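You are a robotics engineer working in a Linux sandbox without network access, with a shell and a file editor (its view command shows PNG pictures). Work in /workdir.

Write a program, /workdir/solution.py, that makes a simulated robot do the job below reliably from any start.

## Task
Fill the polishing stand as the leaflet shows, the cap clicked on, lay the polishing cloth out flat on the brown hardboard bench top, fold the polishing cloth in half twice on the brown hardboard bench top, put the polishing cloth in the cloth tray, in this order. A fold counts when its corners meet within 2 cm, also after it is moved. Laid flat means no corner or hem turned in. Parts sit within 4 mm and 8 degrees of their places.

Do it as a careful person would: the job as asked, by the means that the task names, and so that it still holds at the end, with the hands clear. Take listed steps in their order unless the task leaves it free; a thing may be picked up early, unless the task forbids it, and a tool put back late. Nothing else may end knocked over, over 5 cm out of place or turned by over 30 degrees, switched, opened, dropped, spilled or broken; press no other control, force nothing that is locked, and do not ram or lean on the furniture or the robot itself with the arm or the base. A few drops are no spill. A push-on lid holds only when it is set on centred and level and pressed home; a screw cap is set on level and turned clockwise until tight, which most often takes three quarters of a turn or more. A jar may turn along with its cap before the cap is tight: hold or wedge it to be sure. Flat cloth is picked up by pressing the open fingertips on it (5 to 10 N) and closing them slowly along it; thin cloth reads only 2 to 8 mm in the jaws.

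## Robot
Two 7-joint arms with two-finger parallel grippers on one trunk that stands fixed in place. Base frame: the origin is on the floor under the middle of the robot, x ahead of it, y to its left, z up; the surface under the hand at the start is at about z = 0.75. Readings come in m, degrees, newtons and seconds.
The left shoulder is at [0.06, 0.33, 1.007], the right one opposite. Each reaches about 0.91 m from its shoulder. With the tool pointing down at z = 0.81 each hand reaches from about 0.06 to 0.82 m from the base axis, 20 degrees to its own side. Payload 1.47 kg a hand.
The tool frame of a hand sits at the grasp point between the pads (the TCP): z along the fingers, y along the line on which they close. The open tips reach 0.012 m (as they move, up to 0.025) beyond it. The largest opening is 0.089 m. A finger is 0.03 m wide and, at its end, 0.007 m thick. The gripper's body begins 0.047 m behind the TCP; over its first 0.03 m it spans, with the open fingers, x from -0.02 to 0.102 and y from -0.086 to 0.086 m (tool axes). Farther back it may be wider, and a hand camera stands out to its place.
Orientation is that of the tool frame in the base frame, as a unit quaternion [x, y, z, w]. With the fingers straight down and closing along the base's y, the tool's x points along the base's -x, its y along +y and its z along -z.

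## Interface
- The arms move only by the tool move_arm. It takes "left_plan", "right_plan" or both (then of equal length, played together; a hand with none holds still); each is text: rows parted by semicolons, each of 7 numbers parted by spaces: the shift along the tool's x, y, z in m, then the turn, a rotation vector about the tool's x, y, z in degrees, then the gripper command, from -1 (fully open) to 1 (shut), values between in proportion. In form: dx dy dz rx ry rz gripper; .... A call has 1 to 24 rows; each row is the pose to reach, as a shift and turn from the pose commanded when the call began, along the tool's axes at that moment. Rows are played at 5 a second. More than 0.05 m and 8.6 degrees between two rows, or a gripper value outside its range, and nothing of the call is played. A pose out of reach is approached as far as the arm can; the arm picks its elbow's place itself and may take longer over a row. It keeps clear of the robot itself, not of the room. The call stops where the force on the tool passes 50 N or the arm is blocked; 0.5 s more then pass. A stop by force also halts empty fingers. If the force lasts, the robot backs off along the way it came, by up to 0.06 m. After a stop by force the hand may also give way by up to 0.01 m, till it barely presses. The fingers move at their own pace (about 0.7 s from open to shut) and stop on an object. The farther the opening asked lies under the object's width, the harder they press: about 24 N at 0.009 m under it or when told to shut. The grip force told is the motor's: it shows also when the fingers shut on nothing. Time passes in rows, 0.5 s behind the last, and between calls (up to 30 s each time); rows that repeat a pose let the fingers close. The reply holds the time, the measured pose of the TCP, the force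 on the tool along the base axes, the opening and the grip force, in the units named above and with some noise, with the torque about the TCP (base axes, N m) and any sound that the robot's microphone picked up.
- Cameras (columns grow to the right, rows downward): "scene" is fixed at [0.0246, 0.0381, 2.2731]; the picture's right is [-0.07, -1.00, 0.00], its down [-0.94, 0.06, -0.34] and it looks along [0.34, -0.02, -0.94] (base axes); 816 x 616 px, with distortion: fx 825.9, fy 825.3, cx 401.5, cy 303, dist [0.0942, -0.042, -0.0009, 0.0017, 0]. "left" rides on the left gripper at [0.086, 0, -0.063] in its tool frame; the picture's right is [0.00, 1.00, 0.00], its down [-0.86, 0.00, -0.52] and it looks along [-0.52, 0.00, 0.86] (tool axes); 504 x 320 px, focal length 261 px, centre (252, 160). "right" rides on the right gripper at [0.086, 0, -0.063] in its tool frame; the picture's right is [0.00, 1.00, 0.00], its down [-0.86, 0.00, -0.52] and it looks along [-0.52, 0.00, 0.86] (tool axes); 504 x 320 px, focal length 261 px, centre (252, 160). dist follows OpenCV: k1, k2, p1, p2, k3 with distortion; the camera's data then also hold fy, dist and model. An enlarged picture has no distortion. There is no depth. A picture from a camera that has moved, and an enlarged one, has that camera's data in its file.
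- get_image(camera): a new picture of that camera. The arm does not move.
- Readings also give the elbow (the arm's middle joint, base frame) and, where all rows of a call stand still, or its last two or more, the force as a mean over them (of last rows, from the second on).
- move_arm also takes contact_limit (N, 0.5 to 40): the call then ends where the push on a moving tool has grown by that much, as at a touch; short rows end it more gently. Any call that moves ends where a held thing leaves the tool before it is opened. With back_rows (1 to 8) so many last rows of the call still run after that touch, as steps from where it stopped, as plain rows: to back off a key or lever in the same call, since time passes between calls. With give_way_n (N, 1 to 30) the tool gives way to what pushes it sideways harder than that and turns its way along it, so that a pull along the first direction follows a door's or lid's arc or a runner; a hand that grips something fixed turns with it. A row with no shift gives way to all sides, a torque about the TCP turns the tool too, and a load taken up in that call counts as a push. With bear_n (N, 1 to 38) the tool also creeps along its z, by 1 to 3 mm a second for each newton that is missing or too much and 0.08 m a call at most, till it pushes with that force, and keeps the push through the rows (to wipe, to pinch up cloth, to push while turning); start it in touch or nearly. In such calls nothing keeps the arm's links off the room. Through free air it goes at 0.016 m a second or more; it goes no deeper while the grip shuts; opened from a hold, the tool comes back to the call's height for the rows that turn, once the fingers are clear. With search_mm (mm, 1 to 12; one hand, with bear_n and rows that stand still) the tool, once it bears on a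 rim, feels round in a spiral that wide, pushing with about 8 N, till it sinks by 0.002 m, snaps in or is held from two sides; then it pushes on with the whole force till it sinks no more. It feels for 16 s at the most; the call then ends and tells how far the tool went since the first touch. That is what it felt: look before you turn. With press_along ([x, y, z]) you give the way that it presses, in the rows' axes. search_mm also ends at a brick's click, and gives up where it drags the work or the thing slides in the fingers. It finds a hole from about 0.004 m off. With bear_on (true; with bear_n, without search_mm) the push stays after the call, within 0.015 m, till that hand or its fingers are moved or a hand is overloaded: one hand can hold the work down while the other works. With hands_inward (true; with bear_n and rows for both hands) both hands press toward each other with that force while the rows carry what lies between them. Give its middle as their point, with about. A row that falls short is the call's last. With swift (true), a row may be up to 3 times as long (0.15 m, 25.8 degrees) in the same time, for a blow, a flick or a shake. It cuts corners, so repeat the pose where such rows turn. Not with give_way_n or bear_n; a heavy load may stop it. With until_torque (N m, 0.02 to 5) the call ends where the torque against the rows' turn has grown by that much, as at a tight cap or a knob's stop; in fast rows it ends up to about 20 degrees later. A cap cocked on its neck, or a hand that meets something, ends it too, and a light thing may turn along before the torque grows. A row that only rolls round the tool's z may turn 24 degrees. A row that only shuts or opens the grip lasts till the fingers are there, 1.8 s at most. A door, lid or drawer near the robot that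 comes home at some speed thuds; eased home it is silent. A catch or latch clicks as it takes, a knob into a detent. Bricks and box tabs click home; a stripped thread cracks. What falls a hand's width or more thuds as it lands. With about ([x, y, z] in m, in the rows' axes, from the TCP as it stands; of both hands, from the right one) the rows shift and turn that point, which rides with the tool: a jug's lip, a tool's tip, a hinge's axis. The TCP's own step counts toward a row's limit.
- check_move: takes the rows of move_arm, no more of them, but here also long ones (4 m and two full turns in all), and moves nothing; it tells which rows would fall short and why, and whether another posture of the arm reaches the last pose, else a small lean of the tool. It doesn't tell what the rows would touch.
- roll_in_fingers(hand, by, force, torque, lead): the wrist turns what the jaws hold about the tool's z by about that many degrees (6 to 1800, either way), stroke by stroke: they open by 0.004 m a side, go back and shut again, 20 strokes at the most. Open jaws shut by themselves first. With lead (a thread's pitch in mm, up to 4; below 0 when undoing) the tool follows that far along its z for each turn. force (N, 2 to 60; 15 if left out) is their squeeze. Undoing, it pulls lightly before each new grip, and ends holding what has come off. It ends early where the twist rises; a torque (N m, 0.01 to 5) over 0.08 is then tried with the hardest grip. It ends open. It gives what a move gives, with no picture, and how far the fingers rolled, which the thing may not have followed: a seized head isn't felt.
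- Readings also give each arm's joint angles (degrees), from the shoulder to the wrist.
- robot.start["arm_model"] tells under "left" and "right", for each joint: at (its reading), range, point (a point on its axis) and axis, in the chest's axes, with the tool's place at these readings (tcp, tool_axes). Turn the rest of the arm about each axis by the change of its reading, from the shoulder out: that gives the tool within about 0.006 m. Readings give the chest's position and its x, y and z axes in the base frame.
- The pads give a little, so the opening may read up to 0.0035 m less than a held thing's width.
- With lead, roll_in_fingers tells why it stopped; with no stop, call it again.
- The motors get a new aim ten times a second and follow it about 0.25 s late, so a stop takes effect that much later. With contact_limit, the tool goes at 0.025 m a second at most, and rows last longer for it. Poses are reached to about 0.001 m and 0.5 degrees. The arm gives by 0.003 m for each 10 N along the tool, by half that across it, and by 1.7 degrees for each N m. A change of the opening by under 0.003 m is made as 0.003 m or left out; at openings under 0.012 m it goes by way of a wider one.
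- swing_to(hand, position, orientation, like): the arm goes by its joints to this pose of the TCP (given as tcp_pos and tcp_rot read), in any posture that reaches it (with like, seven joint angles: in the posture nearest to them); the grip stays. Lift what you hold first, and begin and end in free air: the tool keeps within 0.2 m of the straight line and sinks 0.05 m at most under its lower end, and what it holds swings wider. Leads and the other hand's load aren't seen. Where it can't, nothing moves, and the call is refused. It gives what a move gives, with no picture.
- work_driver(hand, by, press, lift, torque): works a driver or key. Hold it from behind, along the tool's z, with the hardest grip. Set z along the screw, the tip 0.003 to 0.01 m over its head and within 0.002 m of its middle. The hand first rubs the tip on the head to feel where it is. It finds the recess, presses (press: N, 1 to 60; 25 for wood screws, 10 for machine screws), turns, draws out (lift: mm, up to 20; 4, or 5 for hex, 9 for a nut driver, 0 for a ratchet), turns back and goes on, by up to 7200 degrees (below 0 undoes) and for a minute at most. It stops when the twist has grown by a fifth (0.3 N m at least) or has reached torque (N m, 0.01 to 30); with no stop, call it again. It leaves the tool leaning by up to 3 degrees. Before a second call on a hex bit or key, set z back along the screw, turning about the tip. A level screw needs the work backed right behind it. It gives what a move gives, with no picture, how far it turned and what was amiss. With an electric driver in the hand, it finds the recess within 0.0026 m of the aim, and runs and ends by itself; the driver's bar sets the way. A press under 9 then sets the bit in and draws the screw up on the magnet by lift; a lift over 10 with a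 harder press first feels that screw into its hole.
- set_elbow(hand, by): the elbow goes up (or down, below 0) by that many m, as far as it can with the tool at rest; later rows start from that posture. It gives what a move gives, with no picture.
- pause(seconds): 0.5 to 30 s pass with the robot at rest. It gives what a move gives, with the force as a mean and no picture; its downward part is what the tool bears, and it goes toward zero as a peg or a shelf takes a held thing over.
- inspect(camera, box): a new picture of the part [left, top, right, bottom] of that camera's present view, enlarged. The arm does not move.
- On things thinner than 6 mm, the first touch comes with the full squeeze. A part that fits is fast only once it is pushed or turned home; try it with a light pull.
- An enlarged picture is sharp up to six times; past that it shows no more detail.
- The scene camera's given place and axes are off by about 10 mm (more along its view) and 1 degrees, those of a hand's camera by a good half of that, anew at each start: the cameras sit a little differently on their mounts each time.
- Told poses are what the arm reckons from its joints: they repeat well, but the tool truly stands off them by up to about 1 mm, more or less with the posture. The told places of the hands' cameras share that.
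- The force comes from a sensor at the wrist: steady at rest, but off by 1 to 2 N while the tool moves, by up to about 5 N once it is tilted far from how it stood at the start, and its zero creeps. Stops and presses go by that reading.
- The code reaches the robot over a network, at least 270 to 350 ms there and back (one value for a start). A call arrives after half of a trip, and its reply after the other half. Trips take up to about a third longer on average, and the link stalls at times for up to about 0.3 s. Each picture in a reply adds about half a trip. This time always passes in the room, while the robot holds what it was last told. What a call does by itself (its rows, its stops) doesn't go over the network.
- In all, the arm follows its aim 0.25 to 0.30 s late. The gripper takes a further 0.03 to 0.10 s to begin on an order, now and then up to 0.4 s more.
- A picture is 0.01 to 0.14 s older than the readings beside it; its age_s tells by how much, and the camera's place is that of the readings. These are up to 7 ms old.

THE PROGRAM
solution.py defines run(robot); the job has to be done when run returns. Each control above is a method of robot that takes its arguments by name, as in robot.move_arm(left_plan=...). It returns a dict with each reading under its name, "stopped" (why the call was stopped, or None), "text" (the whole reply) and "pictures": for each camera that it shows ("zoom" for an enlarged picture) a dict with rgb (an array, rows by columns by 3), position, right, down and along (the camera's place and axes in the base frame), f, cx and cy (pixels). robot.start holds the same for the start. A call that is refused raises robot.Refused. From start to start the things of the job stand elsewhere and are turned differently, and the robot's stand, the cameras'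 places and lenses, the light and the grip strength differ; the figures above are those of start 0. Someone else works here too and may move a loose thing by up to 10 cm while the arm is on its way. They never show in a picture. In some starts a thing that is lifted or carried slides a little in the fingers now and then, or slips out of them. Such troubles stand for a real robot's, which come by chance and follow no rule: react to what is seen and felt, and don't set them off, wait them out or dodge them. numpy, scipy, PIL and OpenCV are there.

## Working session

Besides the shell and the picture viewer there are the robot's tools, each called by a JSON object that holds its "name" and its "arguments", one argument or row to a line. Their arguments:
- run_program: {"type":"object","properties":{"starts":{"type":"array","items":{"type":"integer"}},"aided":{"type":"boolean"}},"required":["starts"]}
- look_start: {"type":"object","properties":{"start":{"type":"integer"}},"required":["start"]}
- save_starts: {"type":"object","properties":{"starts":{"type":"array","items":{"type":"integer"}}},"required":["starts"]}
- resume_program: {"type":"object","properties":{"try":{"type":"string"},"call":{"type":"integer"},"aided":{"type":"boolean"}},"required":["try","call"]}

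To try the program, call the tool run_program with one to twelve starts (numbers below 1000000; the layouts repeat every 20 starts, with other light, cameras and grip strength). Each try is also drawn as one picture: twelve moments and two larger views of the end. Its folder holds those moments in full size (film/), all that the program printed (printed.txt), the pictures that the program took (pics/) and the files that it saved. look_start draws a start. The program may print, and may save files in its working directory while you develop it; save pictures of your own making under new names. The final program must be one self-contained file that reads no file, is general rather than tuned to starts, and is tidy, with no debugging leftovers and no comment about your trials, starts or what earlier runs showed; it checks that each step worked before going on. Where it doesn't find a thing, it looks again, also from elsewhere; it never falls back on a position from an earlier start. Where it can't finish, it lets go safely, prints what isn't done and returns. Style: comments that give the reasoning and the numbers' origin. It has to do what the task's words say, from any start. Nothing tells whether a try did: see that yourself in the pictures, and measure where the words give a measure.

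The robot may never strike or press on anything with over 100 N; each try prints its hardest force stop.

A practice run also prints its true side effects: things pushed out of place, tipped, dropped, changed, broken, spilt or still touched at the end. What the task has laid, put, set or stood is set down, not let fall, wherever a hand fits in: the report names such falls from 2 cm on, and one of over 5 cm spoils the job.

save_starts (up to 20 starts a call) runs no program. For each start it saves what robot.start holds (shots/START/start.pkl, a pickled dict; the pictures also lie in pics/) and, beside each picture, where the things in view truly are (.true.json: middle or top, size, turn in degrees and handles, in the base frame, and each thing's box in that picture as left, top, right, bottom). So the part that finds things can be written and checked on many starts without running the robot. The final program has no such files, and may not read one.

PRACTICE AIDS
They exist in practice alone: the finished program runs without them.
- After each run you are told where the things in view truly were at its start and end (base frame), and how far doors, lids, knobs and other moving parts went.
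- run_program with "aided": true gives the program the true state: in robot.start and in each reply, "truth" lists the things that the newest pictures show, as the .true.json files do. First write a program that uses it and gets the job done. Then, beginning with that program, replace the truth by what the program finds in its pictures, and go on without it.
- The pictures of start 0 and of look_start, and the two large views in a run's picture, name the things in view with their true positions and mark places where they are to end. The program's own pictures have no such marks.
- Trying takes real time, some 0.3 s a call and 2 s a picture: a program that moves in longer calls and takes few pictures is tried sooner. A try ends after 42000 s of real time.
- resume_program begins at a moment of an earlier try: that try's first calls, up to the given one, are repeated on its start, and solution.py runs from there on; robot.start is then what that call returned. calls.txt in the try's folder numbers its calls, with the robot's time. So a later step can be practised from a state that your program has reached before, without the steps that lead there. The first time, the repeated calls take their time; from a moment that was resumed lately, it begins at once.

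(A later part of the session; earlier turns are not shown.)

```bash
            self.release_corners({arm: unit(arm.R[:2, 1] * np.sign(arm.R[:2, 1] @ (side * Y - sense * X)))
                                  for arm, side in zip(self.rig.arms, (1, -1))})
        return True

    def take_corners(self, outline, grip):
        """Pinch with both hands and lift a little; an empty hand tries once more, further in."""
        hands, spots = self.hands, self.place.poise(outline, grip, CORNER_OPENING)
        holding = hands.pinch(spots) if spots else []
        if len(holding) == 1:
            arm = self.rig.other(holding[0])
            inward = arm.R[:2, 1] * np.sign(arm.R[:2, 1] @ (outline.middle - spots[arm]))
            hands.shift({arm: [(0.03 * UP, 0.02), (at(0.012 * inward, 0.03), 0.065)]})
            hands.pinch({arm: spots[arm] + 0.012 * inward})
        if spots and hands.hold():
            hands.glide([grip.but(height=0.03), grip.but(height=0.08)], 0.02)
            if hands.hold():
                return True
            log("   lost on lifting", *[arm.width for arm in self.rig.arms])  #D
            hands.glide([grip.but(height=0.03)], 0.015)
        else:
            self.spoiled += [xy for arm, xy in spots.items() if arm.width <= ONE_LAYER]
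        hands.withdraw(self.rig.arms, 0.045)
        return False

    def release_corners(self, outward):
        """Set the pinched corners down and iron the pleats out as the fingers open.

        Coming down inward makes the loose tips trail outward. Then the inner
        fingers stay, while the outer ones draw the corners flat.
        """
        hands = self.hands
        hands.shift({arm: [(at(-0.012 * out, self.z + 0.007 - lowest(finger_boxes(0.0), arm.p, arm.R)), None)]
                     for arm, out in outward.items()}, 0.008)
        self.rig.stay(outward, 4, onward=True, bear_n=SLIDE)
        moves = {}
        for arm, out in outward.items():
            far = next((far for far in np.arange(0.045, 0, -0.005)
                        if hands.room(arm.p + at(out * far, 0), arm.R, CORNER_OPENING) > 0.004
                        and self.place.bench.margin(arm.tip[:2] + out * (far + 0.035)) > 0.005), 0.0)
            moves[arm] = ([(at(out * min(opening / 2, far), 0), opening) for opening in np.linspace(0, CORNER_OPENING, 8)[1:]]
                          + [(at(out * far, 0), None)])
        hands.shift(moves, 0.006, bear_n=SLIDE)
        hands.withdraw(list(outward))

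    def gather(self, outline):
        """Lift the cloth by one corner and trail it over the bench, which shakes out folds and bares others."""
        hands, place = self.hands, self.place
        options = []
        for corner, arm, side, deeper in itertools.product(outline.corners, self.rig.arms, (90, -90, 45, -45), (0, 0.03)):
            xy, yaw = corner.xy + (CORNER_INSET + deeper) * corner.inward, heading(corner.inward) + side
            yaw = arm.azimuth(xy) + wrap(yaw - arm.azimuth(xy))
            options.append((self.doubt(corner) + (abs(side) < 90) + 75 * deeper + abs(yaw - arm.azimuth(xy)) / 300
                            + 2 * np.linalg.norm(xy - arm.shoulder), arm, xy, yaw))
        options += [(99, arm, outline.middle, yaw) for arm in self.rig.arms for yaw in (0, 45, -45, 90, -90)]
        for _, arm, xy, yaw in sorted(options, key=lambda option: option[0]):
            pitch = hands.pitch_for(arm, xy, yaw, 0.065)
            if pitch is not None:
                break
        else:
            raise Trouble("the cloth is out of reach")
        log("  gather", arm.name, xy, yaw, pitch)  #D
        place.park(self.rig.other(arm))
        self.rig.travel({arm: (*arm.leaning(at(xy, self.z + POISED), tool(yaw, pitch), 0.065), 0.065)},
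                        self.z + CROSSING + 0.02)
        self.spoiled.append(xy)
        if place.in_place(outline, {arm: xy}) and hands.pinch({arm: xy}):
            site, end = place.site, place.site - 0.13 * X
            way = [(xy, 0.1), ((xy + site) / 2, 0.3), (site + 0.1 * X, 0.44), (site + 0.12 * X, 0.33),
                   (site, 0.15), (end + 0.02 * X, 0.04), (end, 0.02)]
            self.rig.follow({arm: [(*arm.leaning(at(spot, self.z + height), tool(yaw * max(0, 1 - k / 2))), None)
                                   for k, (spot, height) in enumerate(way)]}, 0.03, onward=True)
            self.spoiled = [end]
        hands.withdraw([arm], 0.05)

    # Tidying

    def tidy(self, outline, done):
        """Pull if all corners lie bare, else comb. `done` lists (turn or None for a pull, share before)."""
        spin = wrap(heading(outline.box[1] - outline.box[0]), 90)
        gaps = {quarter: outline.gap(spin + 45 + 90 * quarter) for quarter in range(4)}     # from far left, anticlockwise
        turns = [by for by, _ in done if by is not None]
        futile = bool(done) and outline.share < done[-1][1] + 0.012
        pulled = [by is None for by, _ in done[-2:]]
        log("  tidy gaps", [round(1000 * gap) for gap in gaps.values()], "futile", futile)  #D
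        if max(gaps.values()) == 0 and not (futile and pulled == [True, True]) and self.pull(outline):
            done.append((None, outline.share))
            return True
        # The worst corner is brought to the front; a hem that is turned in shows only as a lack of length.
        _, _, length, width = outline.axes(X)
        worst = max(gaps, key=gaps.get)
        by = {0: 90, 3: -90}.get(worst, 0) if gaps[worst] else 0 if length < width else 90
        if by == 0 and turns[-1:] == [0] and (futile or len(turns) > 1 and turns[-2] == 0):
            by = 90 if gaps[0] >= gaps[3] else -90
        if by and not gaps[worst]:
            by = next((last for last in turns[::-1] if last), by)
        done.append((by, outline.share))
        return self.comb(outline, by - spin, max(gaps[worst], (SIDE - min(length, width)) / 1.4))

    def comb(self, outline, by, gap):
        """Turn the cloth, slide its near hem out over the bench's edge, and draw it back.

        What was folded under drops open out there, and the edge strokes it out on the way back.
        """
        place, edge = self.place, self.place.edge
        middle, _, length, _ = outline.axes(direction(-by))
        # A corner's flap reaches 1.4 times the gap that it leaves under the hem.
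        overhang = float(np.clip(1.4 * gap + 0.03, 0.055, 0.085))
        # The cloth turns where its corners keep farthest from the stand and the tray.
        pivot = max((np.array([edge + 0.16, y]) for y in place.site[1] + np.arange(-0.05, 0.055, 0.005)),
                    key=lambda xy: min(place.fixtures.query(xy)[0], 0.235) - 0.01 * abs(xy[1] - place.site[1]))
        turning = [(pivot, by * share) for share in np.linspace(0, 1, 5)] if abs(by) > 20 else []
        out = np.array([edge + length / 2 - overhang, pivot[1]])
        back = np.array([edge + 0.035 + SIDE - length / 2, place.site[1]])
        log("  comb by %.0f overhang %.0f" % (by, 1000 * overhang))  #D
        return place.steer(outline, middle, turning + [(out, by), (out, by), (back, by)])

    def pull(self, outline):
        """Press the two corners of the shorter diagonal down and slide them to where a flat square has them."""
        hands, quad, middle = self.hands, outline.quad, outline.quad.mean(axis=0)
        spin = heading(sum(spun(corner - middle, -90 * k) for k, corner in enumerate(quad)))
        goals = np.array([middle + (SIDE / math.sqrt(2) + 0.004) * direction(spin + 90 * k) for k in range(4)])
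        first = int(outline.diagonals.argmin())
        ends = sorted((first, first + 2), key=lambda k: -quad[k][1])
        start = Stance.on(*[quad[k] + 0.03 * unit(middle - quad[k]) for k in ends])
        end = Stance.on(*[goals[k] + 0.03 * unit(middle - quad[k]) for k in ends])
        if self.place.bench.margin(start.spots + end.spots) < 0.02:
            return False
        for yaws in itertools.product((0, 45, -45, 90, -90), repeat=2):
            if hands.allows([end.but(yaws=yaws)]) and hands.can_take(start.but(yaws=yaws)):
                break
        else:
            return False
        log("  pull", *[(1000 * (goals[k] - quad[k])).round() for k in ends])  #D
        spots = self.place.poise(outline, start.but(yaws=yaws), 0.0)
        if spots and hands.land(spots, SLIDE):
            hands.slide([end.but(yaws=yaws)], 0.006)
        hands.withdraw(self.rig.arms)
        return True
E
cat > src/74_fold.py <<'E'
# ----------------------------------------------------------------------------
# Folding the cloth
# ----------------------------------------------------------------------------

LAY_FOLDED = [(0.23, 0.165), (0.23, 0.145), (0.15, 0.11), (0.03, 0.035), (0.0, 0.016)]     # like LAY_OPEN


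class Fold:
    """How a fold is made.

    opening, force: of the pinch; grasp: the least that it reads when it has all layers;
    inset: of the fingers' middle from the cloth's edge. Laid to one side, the upper half
    takes the inner bend and comes out longer, which pinching off the middle by `bias` makes up for.
    lays: for each angle of the hands, the direction to lay the cloth down in.
    """

    def __init__(self, opening, force, grasp, inset, bias, lays):
        self.opening, self.force, self.grasp, self.inset, self.bias, self.lays = opening, force, grasp, inset, bias, lays


# The first crease ends up pointing away from the robot, so that the hands are side by side for the second.
FIRST = Fold(0.05, PRESS, ONE_LAYER, 0.019, 0.0055, {-90: -90, 90: -90, -75: -75, -60: -60})
SECOND = Fold(0.075, 10.0, 0.0034, 0.022, 0.007, {0: 180, 15: 195})


class Folder:
    """Folds by pinching both ends of a middle line, lifting so that the halves hang, and laying them to one side."""

    def __init__(self, place):
        self.place, self.hands, self.rig = place, place.hands, place.rig

    def plans(self, outline, fold):
        """Costs, grips, the hands' lean and their last angle."""
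        quad = outline.quad
        middles = (quad + np.roll(quad, -1, axis=0)) / 2
        for k, sides in itertools.product(range(4), itertools.product((90, -90), repeat=2)):
            middle, along = (middles[k] + middles[k - 2]) / 2, unit(middles[k] - middles[k - 2])
            # The second crease runs across the cloth, between its long sides.
            if fold is SECOND and outline.sides[k] < outline.sides[k - 1]:
                continue
            grip = Stance.on(*[middle + sense * along * (outline.extent(middle, sense * along) - fold.inset)
                               for sense in (1, -1)])
            grip = grip.but(yaws=grip.angle + np.array(sides))
            hands = list(zip(self.rig.arms, grip.spots, grip.yaws))
            twist = sum(abs(yaw - arm.azimuth(xy)) for arm, xy, yaw in hands)
            stretch = max(0.0, *(np.linalg.norm(xy - arm.shoulder) - 0.68 for arm, xy, _ in hands))
            # Leaning helps where the wrists would come too close to each other or to a forearm.
            for angle, lean in itertools.product(fold.lays, (0, -3, -7, 12)):
                if abs(grip.angle) < 120 and abs(angle - grip.angle) < 100:
                    bias = fold.bias * direction(fold.lays[angle] - angle + grip.angle)
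                    yield (twist / 5 + 600 * stretch + abs(angle - grip.angle) + 4 * abs(lean),
                           grip.but(middle=grip.middle - bias), lean, angle)

    def plan(self, outline, fold):
        """The grip, the stances that lay the cloth down and their direction; None if there is no way."""
        hands, place = self.hands, self.place
        for _, grip, lean, angle in sorted(self.plans(outline, fold), key=lambda plan: plan[0]):
            pitches = [hands.pitch_for(arm, xy, yaw, fold.opening, lean)
                       for arm, xy, yaw in zip(self.rig.arms, grip.spots, grip.yaws)]
            if None in pitches:
                continue
            grip, toward = grip.but(pitches=pitches), direction(fold.lays[angle])
            last = grip.turned(angle - grip.angle, place.site + 0.06 * toward)
            start = place.run_up(last, toward, LAY_FOLDED[0][0])
            lay = [last.but(middle=last.middle - min(far, start) * toward, height=height) for far, height in LAY_FOLDED]
            lay = blended([grip.but(height=0.17), lay[0]], 3) + lay[1:]
            if start > 0.16 and hands.can_take(grip, fold.opening) and hands.allows(lay):
                log("  fold angle %.0f to %.0f start %.3f" % (grip.angle, angle, start), grip.yaws, grip.pitches, *grip.spots)  #D
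                return grip, lay, toward
        log("  no way to fold")  #D
        return None

    def fold(self, outline, fold):
        """One attempt at a fold; the next look tells what came of it."""
        hands, plan = self.hands, self.plan(outline, fold)
        if plan is None:
            long = max(outline.box[1] - outline.box[0], outline.box[2] - outline.box[1], key=np.linalg.norm)
            self.place.recentre(outline, -wrap(heading(long), 90 if fold is FIRST else 180))
            return
        grip, lay, toward = plan
        spots = self.place.poise(outline, grip, fold.opening)
        if not spots:
            return hands.withdraw(self.rig.arms)
        hands.pinch(spots, fold.force)
        if hands.hold(fold.grasp):
            hands.glide([grip.but(height=0.03), grip.but(height=0.06)], 0.012)
            log("   lifted", *[arm.width for arm in self.rig.arms])  #D
        if not hands.hold(fold.grasp - 0.0004):
            return hands.unpinch(fold.opening)
        hands.glide([grip.but(height=0.17)], 0.015)
        half = hands.stretch(2 * grip.half + 0.008)
        stop = hands.glide([stance.but(half=half) for stance in lay], 0.018)
        log("   laid", stop, *[arm.width for arm in self.rig.arms])  #D
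        # The trailing fingers stay while the grip opens, then push the standing crease over as they leave.
        hands.shift({arm: [(at(0.015 * toward, 0.002), 0.03), (at(0.03 * toward, 0.004), None),
                           (at(0.06 * toward, 0.004), None)] for arm in self.rig.arms}, 0.01)
        hands.withdraw(self.rig.arms)
E
cat > src/76_stow.py <<'E'
# ----------------------------------------------------------------------------
# Putting the cloth in the tray
# ----------------------------------------------------------------------------

SCOOP_LEAN = 25         # degrees: one finger goes under the crease, the other comes down on top
SCOOP_OPENING = 0.05
ALL_LAYERS = 0.0045     # four layers read 6 mm and more


class Stower:
    """Takes the folded cloth by its last crease, which holds all layers, and tows it over the tray's wall."""

    def __init__(self, place):
        self.place, self.hands, self.rig, self.z = place, place.hands, place.rig, place.z
        self.arm = place.right

    def pose(self, xy, yaw, height, spin, opening):
        """The tool's pose with the inner edge of its lower fingertip at a place, and the wrist toward `yaw`."""
        R = turn(at(direction(yaw + 90), 0), SCOOP_LEAN) @ tool(yaw + spin)
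        lower = R[:, 1] * np.sign(R[:2, 1] @ direction(yaw))
        tip = at(xy, self.z + height + 0.007 * math.sin(math.radians(SCOOP_LEAN)))
        return tip - lower * opening / 2 - tip_reach(opening) * R[:, 2], R

    def trail(self, start, yaw):
        """Places, headings and heights for fingertips that tow the cloth into the tray, as a car tows a trailer."""
        tray = self.place.tray.T
        centre = tray[:2, 3]
        axis = max((direction(heading(tray[:, 0]) + 90 * k) for k in range(4)), key=lambda axis: axis @ (centre - start))
        goal = centre + 0.062 * axis
        gate = centre - min(0.16, 0.7 * (centre - start) @ axis) * axis
        share = np.linspace(0, 1, 200)[:, None]
        handles = [start, start + 0.05 * direction(yaw), gate, gate, goal]
        path = sum(math.comb(4, k) * share ** k * (1 - share) ** (4 - k) * handle for k, handle in enumerate(handles))
        axle, way, gone = start - 0.11 * direction(yaw), [], 0.0
        for before, xy in zip(path, path[1:]):
            axle, gone = xy + 0.11 * unit(axle - xy), gone + np.linalg.norm(xy - before)
            left = np.linalg.norm(goal - xy)
            way.append((xy, heading(xy - axle), min(0.075, 0.004 + 1.2 * gone, TRAY_FLOOR + 0.006 + 0.6 * left)))
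        return way[3::8] + way[-1:]

    def stow(self, outline, crease):
        """One attempt; `crease` is about the direction from the cloth's middle to its last crease."""
        rig, arm, hands = self.rig, self.arm, self.hands
        self.place.park(self.place.left)
        middle, out, _, _ = outline.axes(crease)
        edge = middle + out * outline.extent(middle, out)
        before, under = edge + 0.008 * out, edge - 0.012 * out
        way = self.trail(under, heading(out))
        spin = min((90, -90), key=lambda spin: max(abs(wrap(yaw + spin - arm.azimuth(xy))) for xy, yaw, _ in way))

        def pose(xy, height, opening=SCOOP_OPENING):
            return *self.pose(xy, heading(out), height, spin, opening), opening

        rig.travel({arm: pose(before, 0.06)}, self.z + CROSSING, ROW_STEP)
        if not self.place.in_place(outline, {arm: edge}):
            return
        rig.go(arm, *pose(before, 0.008), step=0.01)
        rig.go(arm, *pose(before, -0.004), step=0.002, contact_limit=2)
        height = arm.p[2] - pose(before, 0)[0][2] + 0.0006
        rig.follow({arm: [pose(before, height), pose(under, height)]}, 0.008, onward=True)
        rig.follow({arm: [pose(under, height, opening) for opening in np.linspace(SCOOP_OPENING, 0.01, 7)[1:]]
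                    + [(*pose(under, height, 0.008)[:2], 0.0)] * 2}, onward=True)
        log("  scoop h %.1f w %.1f" % (1000 * height, 1000 * arm.width))  #D
        if arm.width > ALL_LAYERS:
            stop = rig.follow({arm: [(*self.pose(*point, spin, 0.006), 0.0) for point in way]}, 0.012, onward=True)
            log("  trailed", stop, arm.width)  #D
        hands.shift({arm: [(at(0.008 * direction(heading(-arm.R[:, 2])), 0), 0.022)] * 2}, 0.005)
        hands.withdraw([arm])
E
python3 - <<'P'
f='/workdir/src/10_motion.py'; s=open(f).read()
s=s.replace('''def at(xy, z):''','''def spun(v, angle):
    return v[0] * direction(angle) + v[1] * direction(angle + 90)


def at(xy, z):''')
open(f,'w').write(s)
f='/workdir/src/50_outline.py'; s=open(f).read()
s=s.replace('''        self.mask = cv2.drawContours(''','''        self.share = self.area / SIDE ** 2
        self.mask = cv2.drawContours(''')
s=s.replace('''    def extent(self, origin''','''    def depth(self, xy):
        """How far inside the outline a place lies; below zero outside."""
        return cv2.pointPolygonTest((1000 * self.points).astype(np.float32), (1000.0 * xy[0], 1000.0 * xy[1]), True) / 1000

    def gap(self, toward):
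        """How far the cloth stays from the box's corner in a direction; 0 if it has a sharp corner there."""
        middle = self.box.mean(axis=0)
        apex = max(self.box, key=lambda xy: unit(xy - middle) @ direction(toward))
        tip = max(self.points, key=lambda xy: xy @ direction(toward))
        sharp = any(corner.flaw < 2.0 and np.linalg.norm(corner.xy - tip) < 0.007 for corner in self.corners)
        gap = -self.depth(apex)
        # The picture's blur and a slight curl blunt a corner by up to 8 mm.
        return 0.0 if sharp or gap < 0.008 else gap

    def is_flat(self, slack):
        """A corner turned in by as little as 15 mm bends the outline by 20; a fold takes area and length."""
        return (self.whole and self.share > 0.965 and self.waviness < slack
                and np.abs(self.sides - SIDE).max() < slack + 0.003
                and np.abs(self.diagonals - math.sqrt(2) * SIDE).max() < slack + 0.005)

    def extent(self, origin''')
open(f,'w').write(s)
P
cat exp/lib3.py | sed 's/Cloth\.look/Workplace.look/g; s/def watched_look(s):/def watched_look(s,*a):/; s/o=_look(s);/o=_look(s,*a);/; s/s.is_flat(o)/o.is_flat(0.007)/; s/c=Cloth(/c=Workplace(/' > /tmp/l.py
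python3 - <<'P'
s=open('/tmp/l.py').read()
a=s.index('def tagged'); b=s.index('SHOTS=[]')
s=s[:a]+'''def tagged(cls,name):
    f=getattr(cls,name)
    def g(s,*a,**k):
        Watch.tag=name; return f(s,*a,**k)
    setattr(cls,name,g)
for _c,_n in((Spreader,'spread'),(Spreader,'gather'),(Spreader,'pull'),(Spreader,'comb'),(Workplace,'recentre'),(Folder,'fold'),(Stower,'stow')): tagged(_c,_n)
'''+s[b:]
open('/workdir/exp/lib3.py','w').write(s)
P
sed -i 's/c=Cloth(/c=Workplace(/' exp/lib4.py dev/fake2.py; python3 dev/build.py; cat dev/load.py; grep -n "^class Syn" -A12 dev/fake2.py | head -3
```

```text
import glob,pickle,time,sys,os
sys.path.insert(0,'/workdir/dev')
from mont import mont
for f in sorted(glob.glob('/workdir/src/*.py')): exec(compile(open(f).read(),f,'exec'))
np.set_printoptions(precision=4,suppress=True,linewidth=200)
def things(rec):
    T={}
    for q in rec:
        for t in q['truth']: T[(t['name'],tuple(t.get('centre',t.get('top'))))]=t
    return list(T.values())
20:class Syn(Outline):
21-    def __init__(o,c,hx,hy,yaw):
22-        ch=Chart(c-0.4,c+0.4,0.001); P=c+rectangle([0,0],hx,hy,0)[:,:2]@turn(UP,yaw)[:2,:2].T
```

```bash
cd /workdir && ls && wc -l src/*.py && cat src/00*.py src/10_motion.py
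```

```text
dev
exp
pics
runs
shots
solution.py
src
start0
v
   421 src/10_motion.py
   295 src/20_camera.py
   236 src/30_shapes.py
    63 src/35_bench.py
   358 src/40_kit.py
   133 src/50_outline.py
   174 src/60_hands.py
   144 src/70_cloth.py
   249 src/72_flatten.py
    97 src/74_fold.py
    68 src/76_stow.py
  2238 total
import copy
import itertools
import math
import re
from functools import cached_property

import cv2
import numpy as np
from scipy import ndimage, optimize, spatial
from scipy.spatial.transform import Rotation

# ----------------------------------------------------------------------------
# Motion
# ----------------------------------------------------------------------------

OPEN = 0.089            # largest opening of a gripper, m
ROW_STEP = 0.048        # just under the 0.05 m that a row may travel
ROW_TURN = 8.3          # just under the 8.6 degrees that a row may turn
MAX_ROWS = 24
CAMERA_LEAN = 31.1      # a hand camera looks this many degrees off the fingers
STRAIGHT = 40           # with the elbow bent by fewer degrees the arm is as good as straight
SHORT = "an arm fell short"
X, Y = np.eye(2)
UP = np.array([0.0, 0.0, 1.0])


class Trouble(Exception):
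    """A step did not work; the message says which."""


def tip_reach(opening):
    """How far the fingertips stand beyond the TCP.

    The fingers ride on 0.055 m links, which gives the 0.012 m (open) to
    0.025 m that the robot's description states.
    """
    return math.sqrt(0.055 ** 2 - (opening / 2 - 0.009) ** 2) - 0.030


def finger_boxes(opening):
    """The fingers as boxes (low, high) in the tool frame, measured from a side view.

    A finger is 0.007 m thick over its last 0.011 m and 0.012 m up to 0.04 m
    from its tip; above that its links flare outward.
    """
    tip, half, boxes = tip_reach(opening), opening / 2, []
    for low, high, inner, outer in ((0.0, 0.011, 0.0, 0.007), (0.011, 0.040, 0.0, 0.012),
                                    (0.040, 0.047, -0.004, 0.021), (0.047, 0.054, -0.008, 0.033),
                                    (0.054, 0.075, -0.008, 0.048)):
        for side in (-1, 1):
            y = sorted((side * (half + inner), side * (half + outer)))
            boxes.append(([-0.016, y[0], tip - high], [0.016, y[1], tip - low]))
    return boxes


def hand_boxes(opening):
    """Fingers with their links, palm, camera and wrist as boxes, from the description and side views."""
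    links = min(opening / 2 + 0.048, 0.086)
    return finger_boxes(opening) + [([-0.022, -links, -0.11], [0.022, links, -0.05]),
                                    ([-0.02, -0.05, -0.077], [0.05, 0.05, -0.047]),
                                    ([0.05, -0.045, -0.115], [0.105, 0.045, -0.047]),
                                    ([-0.05, -0.055, -0.25], [0.055, 0.055, -0.077])]


def clearance(boxes, p, R, points):
    """The least distance from boxes that ride with the tool to points in the room."""
    local = (points - p) @ R
    local = local[np.abs(local[:, :2]).max(axis=1) < 0.14]
    if not len(local):
        return 0.03
    return min(np.linalg.norm(np.maximum(np.maximum(low - local, local - high), 0), axis=1).min()
               for low, high in boxes)


def lowest(boxes, p, R):
    """The height of the lowest corner of boxes that ride with the tool."""
    return p[2] + min(np.minimum(R[2] * low, R[2] * high).sum() for low, high in boxes)


def box_corners(low, high):
    return np.array(list(itertools.product(*zip(low, high))), float)


def wrap(angle, period=360.0):
    """The equivalent of an angle in degrees that lies nearest to zero."""
    return (angle + period / 2) % period - period / 2


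def heading(v):
    return math.degrees(math.atan2(v[1], v[0]))


def direction(angle):
    return np.array([math.cos(math.radians(angle)), math.sin(math.radians(angle))])


def left_of(v):
    return np.array([-v[1], v[0]])


def spun(v, angle):
    return v[0] * direction(angle) + v[1] * direction(angle + 90)


def at(xy, z):
    return np.array([xy[0], xy[1], z], float)


def unit(v):
    return np.asarray(v, float) / max(np.linalg.norm(v), 1e-12)


def turn(axis, degrees):
    return Rotation.from_rotvec(unit(axis) * math.radians(degrees)).as_matrix()


def tool(yaw, pitch=0.0, roll=0.0):
    """Tool axes with the fingers down and the camera on the side `yaw`.

    A positive pitch swings the fingertips toward the camera's side, so that
    the camera looks straight down at CAMERA_LEAN; roll swings them along y.
    """
    c, s = direction(yaw)
    down = np.array([[c, s, 0.0], [s, -c, 0.0], [0.0, 0.0, -1.0]])
    return down @ turn([0, 1, 0], pitch) @ turn([1, 0, 0], roll)


def frame(p, R=None):
    T = np.eye(4)
    T[:3, 3] = p
    if R is not None:
        T[:3, :3] = R
    return T


def moved(T, points):
    return np.asarray(points, float) @ T[:3, :3].T + T[:3, 3]


def rotvec(matrix):
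    return np.degrees(Rotation.from_matrix(matrix).as_rotvec())


class Arm:
    """What is known of one arm: its last readings and its kinematics."""

    def __init__(self, name, model, chest):
        self.name = name
        self.model = model
        self.chest = chest
        self.shoulder = (chest + model["point"][0])[:2]
        self.limits = np.array(model["range"])
        self.grip = OPEN                   # the opening last asked for
        self.mount = np.zeros(6)           # correction of the camera's told pose
        self.bench = None                  # the bench's colour in this camera

    def read(self, reply):
        key = self.name + "_"
        if key + "tcp_pos" not in reply:
            return
        self.p = np.array(reply[key + "tcp_pos"], float)
        self.R = Rotation.from_quat(reply[key + "tcp_rot"]).as_matrix()
        self.force = np.array(reply[key + "wrist_force"], float)
        self.width = float(reply[key + "width"])
        self.joints = np.array(reply[key + "joint angles"], float)

    @property
    def pose(self):
        return frame(self.p, self.R)

    @property
    def tip(self):
        return self.p + tip_reach(self.width) * self.R[:, 2]

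    def azimuth(self, xy):
        return heading(np.asarray(xy)[:2] - self.shoulder)

    def twist(self, p, R):
        """How far the camera's side is turned from the outward direction; the last joint ends near 180."""
        return wrap(heading(R[:, 0]) - self.azimuth(p))

    def reaches(self, p, R):
        return abs(self.twist(p, R)) < 150 and self.posture(p, R) is not None

    def drawn_in(self, p, R):
        """A place on the way, drawn toward the shoulder if need be: high up the arm reaches less far."""
        out = at(p[:2] - self.shoulder, 0)
        while np.linalg.norm(out) > 0.5 and not self.bends(at(self.shoulder, p[2]) + out, R):
            out -= 0.01 * unit(out)
        return at(self.shoulder, p[2]) + out if np.linalg.norm(out) > 0.5 else p

    def bends(self, p, R):
        """Whether a pose is reached with some bend left in the elbow."""
        q = self.posture(p, R)
        return q is not None and q[3] > STRAIGHT

    def leaning(self, tip, R, opening=0.0, most=60):
        """The pose that brings the fingertips to `tip`, leaning from R no more than reach calls for."""
        axis = at(direction(self.azimuth(tip) - 90), 0)
        sense = 1 if np.linalg.norm(tip[:2] - self.shoulder) > 0.4 else -1
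        for lean in range(0, most + 1, 3):
            axes = turn(axis, sense * lean) @ R
            p = tip - tip_reach(opening) * axes[:, 2]
            if self.bends(p, axes):
                break
        return p, axes

    def spheres(self, p, R, opening):
        """Middles and radii of spheres that cover the arm and hand at a pose; None if it is out of reach."""
        q = self.posture(p, R)
        if q is None:
            return None
        _, _, points, axes = self.forward(q)
        shoulder, elbow, wrist = points[1], points[3], points[4]
        forearm = wrist + axes[4] * ((elbow - wrist) @ axes[4])
        hand = moved(frame(p, R), [[0, 0, -0.25], [0, 0, -0.07], [0.05, 0, -0.09], [0.086, 0, -0.07],
                                   [0, opening / 2 + 0.02, -0.045], [0, -opening / 2 - 0.02, -0.045],
                                   [0, opening / 2, 0], [0, -opening / 2, 0]])
        links = ((shoulder, elbow, 0.07), (forearm, wrist, 0.055), (wrist, hand[0], 0.055), (hand[0], hand[1], 0.047),
                 (hand[2], hand[3], 0.033), (hand[4], hand[5], 0.028), (hand[6], hand[7], 0.019))
        return np.concatenate([np.c_[np.linspace(a, b, 8), np.full(8, radius)] for a, b, radius in links])

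    def route(self, p, R, spacing=0.09, least=1):
        """Poses on the way to a goal that neither wind up the wrist nor graze the shoulder."""
        twists = self.twist(self.p, self.R), self.twist(p, R)
        leans = [turn(UP, -heading(axes[:, 0])) @ axes for axes in (self.R, R)]
        lean = Rotation.from_matrix(leans[0].T @ leans[1]).as_rotvec()
        # Six degrees of turn count like 0.01 m of way.
        turning = abs(twists[1] - twists[0]) + np.degrees(np.linalg.norm(lean))
        count = max(least, math.ceil(max(np.linalg.norm(p - self.p), turning / 600) / spacing))
        nearest = min(0.24, *(np.linalg.norm(end[:2] - self.shoulder) for end in (self.p, p)))
        poses = []
        for s in np.arange(1, count + 1) / count:
            place = self.p + s * (p - self.p)
            out = place[:2] - self.shoulder
            place[:2] = self.shoulder + unit(out) * max(np.linalg.norm(out), nearest)
            yaw = self.azimuth(place) + twists[0] + s * (twists[1] - twists[0])
            poses.append((place, turn(UP, yaw) @ leans[0] @ Rotation.from_rotvec(s * lean).as_matrix()))
        return poses

    def forward(self, joints):
        """Tool place and axes, and each joint's point and axis, at these angles."""
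        R, t, points, axes = np.eye(3), np.zeros(3), [], []
        for q, q0, point, axis in zip(joints, self.model["at"], self.model["point"], self.model["axis"]):
            points.append(R @ point + t + self.chest)
            axes.append(R @ unit(axis))
            step = turn(axis, q - q0)
            t = t + R @ (point - step @ point)
            R = R @ step
        return (R @ self.model["tcp"] + t + self.chest, R @ np.array(self.model["tool_axes"]).T,
                np.array(points), np.array(axes))

    def posture(self, p, R):
        """Joint angles for a pose with the elbow above the arm's plane, or None."""
        sense = np.sign(self.model["axis"][0][2])
        azimuth = self.azimuth(p)
        q = np.array([sense * azimuth, 5.0, 0.0, 100.0, 0.0, 75.0,
                      sense * wrap(azimuth - heading(R[:, 0] + 1e-3 * R[:, 2]))])
        free = [0, 1, 3, 4, 5, 6]
        for _ in range(60):
            place, axes_now, points, axes = self.forward(q)
            error = np.r_[p - place, 0.3 * np.radians(rotvec(R @ axes_now.T))]
            if np.linalg.norm(error) < 1e-3:
                inside = np.all((q > self.limits[:, 0] + 3) & (q < self.limits[:, 1] - 3))
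                return q if inside else None
            J = np.vstack([np.cross(axes, place - points).T, 0.3 * axes.T])[:, free]
            step = np.degrees(np.linalg.solve(J.T @ J + 1e-4 * np.eye(6), J.T @ error))
            q[free] += step / max(1.0, np.abs(step).max() / 20)
        return None


class Rig:
    """The robot, with moves given as poses in the base frame."""

    def __init__(self, robot):
        self.robot = robot
        start = robot.start
        chest = np.array(start["chest position"], float)
        self.left = Arm("left", start["arm_model"]["left"], chest)
        self.right = Arm("right", start["arm_model"]["right"], chest)
        self.arms = (self.left, self.right)
        self.note(start)

    def note(self, reply):
        self.reply = reply
        for arm in self.arms:
            arm.read(reply)
        return reply

    def other(self, arm):
        return self.right if arm is self.left else self.left

    def play(self, plans, **options):
        """Play {arm: [(place, axes, opening), ...]} row by row.

        Returns why it stopped, if it did, and the number of rows behind it.
        """
        count = len(next(iter(plans.values())))
        for first in range(0, count, MAX_ROWS):
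            texts, done = {}, min(first + MAX_ROWS, count)
            for arm, rows in plans.items():
                texts[arm.name + "_plan"] = "; ".join(
                    " ".join("%.5f" % x for x in (*arm.R.T @ (p - arm.p), *rotvec(arm.R.T @ R), 1 - 2 * opening / OPEN))
                    for p, R, opening in rows[first:done])
            try:
                stop = self.note(self.robot.move_arm(**texts, **options))["stopped"]
            except self.robot.Refused:
                return SHORT, first
            # A hand that bears on something finds its own height.
            astray = max(np.linalg.norm((rows[done - 1][0] - arm.p)[:2 if "bear_n" in options else 3])
                         for arm, rows in plans.items())
            if not stop and astray > 0.012:
                log("   SHORT %.3f" % astray, [l for l in self.reply["text"].split("\n") if "row" in l])  #D
                stop = SHORT
            row = re.search(r"row (\d+)", self.reply["text"]) if stop else None
            done = min(first + int(row.group(1)), done) if row else done
            for arm, rows in plans.items():
                arm.grip = rows[done - 1][2]
            if stop:
                return stop, done
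        return None, count

    def rows(self, paths, step):
        """Cut {arm: [(place, axes, opening), ...]} into rows, the arms in step; None keeps what went before."""
        last = {arm: (arm.p, arm.R, arm.grip) for arm in paths}
        plans = {arm: [] for arm in paths}
        for k in range(max(len(path) for path in paths.values())):
            goal, rows = {}, 1
            for arm, path in paths.items():
                point = path[k] if k < len(path) else (None, None, None)
                goal[arm] = [old if new is None else new for old, new in zip(last[arm], point)]
                rows = max(rows, math.ceil(np.linalg.norm(goal[arm][0] - last[arm][0]) / min(step, ROW_STEP) - 1e-6),
                           math.ceil(np.linalg.norm(rotvec(last[arm][1].T @ goal[arm][1])) / (ROW_TURN - 1)))
            for arm in paths:
                (p0, R0, w0), (p1, R1, w1) = last[arm], goal[arm]
                swing = Rotation.from_matrix(R0.T @ R1).as_rotvec()
                for s in np.arange(1, rows + 1) / rows:
                    plans[arm].append((p0 + s * (p1 - p0), R0 @ Rotation.from_rotvec(s * swing).as_matrix(),
                                       w0 + s * (w1 - w0)))
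                last[arm] = goal[arm]
        return plans

    def follow(self, paths, step=0.04, onward=False, **options):
        """Move along paths; returns why that ended early, if it did.

        `step` is the length of a row, so five times it is the speed. An arm that
        has fallen behind is sent on from where it is. Cloth that settles in the
        fingers stops the robot as if it had lost its load; `onward` goes on after that too.
        """
        for _ in range(5):
            plans = self.rows(paths, step)
            stop, done = self.play(plans, **options)
            if not (stop == SHORT or onward and "left the tool" in (stop or "")):
                break
            paths = {arm: rows[min(done, len(rows) - 1):] for arm, rows in plans.items()}
        return stop

    def stay(self, arms, rows, **options):
        return self.follow({arm: [(None, None, None)] * rows for arm in arms}, **options)

    def go(self, arm, p=None, R=None, width=None, step=0.04, **options):
        return self.follow({arm: [(p, R, width)]}, step, **options)

    def travel(self, goals, height=0.0, step=0.04):
        """Rise to `height` if lower, cross over and come down to {arm: (place, axes, opening)}.

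        Returns what went amiss, if anything.
        """
        count = max(len(arm.route(p, R)) for arm, (p, R, _) in goals.items())
        paths = {}
        for arm, (p, R, width) in goals.items():
            top = max(height, min(arm.p[2], p[2]))
            paths[arm] = [(arm.drawn_in(at(place, max(place[2], top)), axes), axes, width if k else None)
                          for k, (place, axes) in enumerate([(arm.p, arm.R)] + arm.route(p, R, least=count))]
            paths[arm].append((p, None, None))
        stop = self.follow(paths, step)
        # Where an arm lags or has been loaded, a second, short move takes up the rest.
        if not stop and any(np.linalg.norm(arm.p - goal[0]) > 0.002 for arm, goal in goals.items()):
            stop = self.follow({arm: [goal] for arm, goal in goals.items()}, step)
        return stop

    def set_grip(self, arm, width, rows=1, **options):
        widths = np.linspace(arm.grip, width, rows + 1)[1:]
        return self.follow({arm: [(None, None, w) for w in widths]}, **options)

    def swing(self, arm, p, R):
        """Go by the joints into the plain elbow-up posture; False if the robot refuses."""
        like = arm.posture(p, R)
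        if like is None:
            return False
        try:
            self.note(self.robot.swing_to(hand=arm.name, position=[float(x) for x in p],
                                          orientation=[float(x) for x in Rotation.from_matrix(R).as_quat()],
                                          like=[float(x) for x in like]))
        except self.robot.Refused:
            return False
        return True

    def unwind(self, arm):
        """Rows let the elbow wander; once it is far round, swing back to the plain posture up high."""
        if abs(arm.joints[2]) > 75 or abs(arm.joints[4]) > 120:
            xy = arm.shoulder + [0.36, 0.0]
            self.travel({arm: (at(xy, 1.08), arm.R, None)}, 1.08)
            self.swing(arm, at(xy, 1.09), tool(0))

    def views_from(self, arm, poses, height):
        views = []
        for p, R in poses:
            self.travel({arm: (p, R, OPEN)}, height, ROW_STEP)
            views.append(self.look(arm))
        return views

    def pause(self, seconds=0.5):
        self.note(self.robot.pause(seconds=seconds))

    def look(self, arm):
        picture = self.robot.get_image(camera=arm.name)["pictures"][arm.name]
        view = View(picture, arm.mount, arm.width, arm.bench)
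        if arm.bench is None:
            arm.bench = view.bench
        return viewcat: 'src/00*.py': No such file or directory
```

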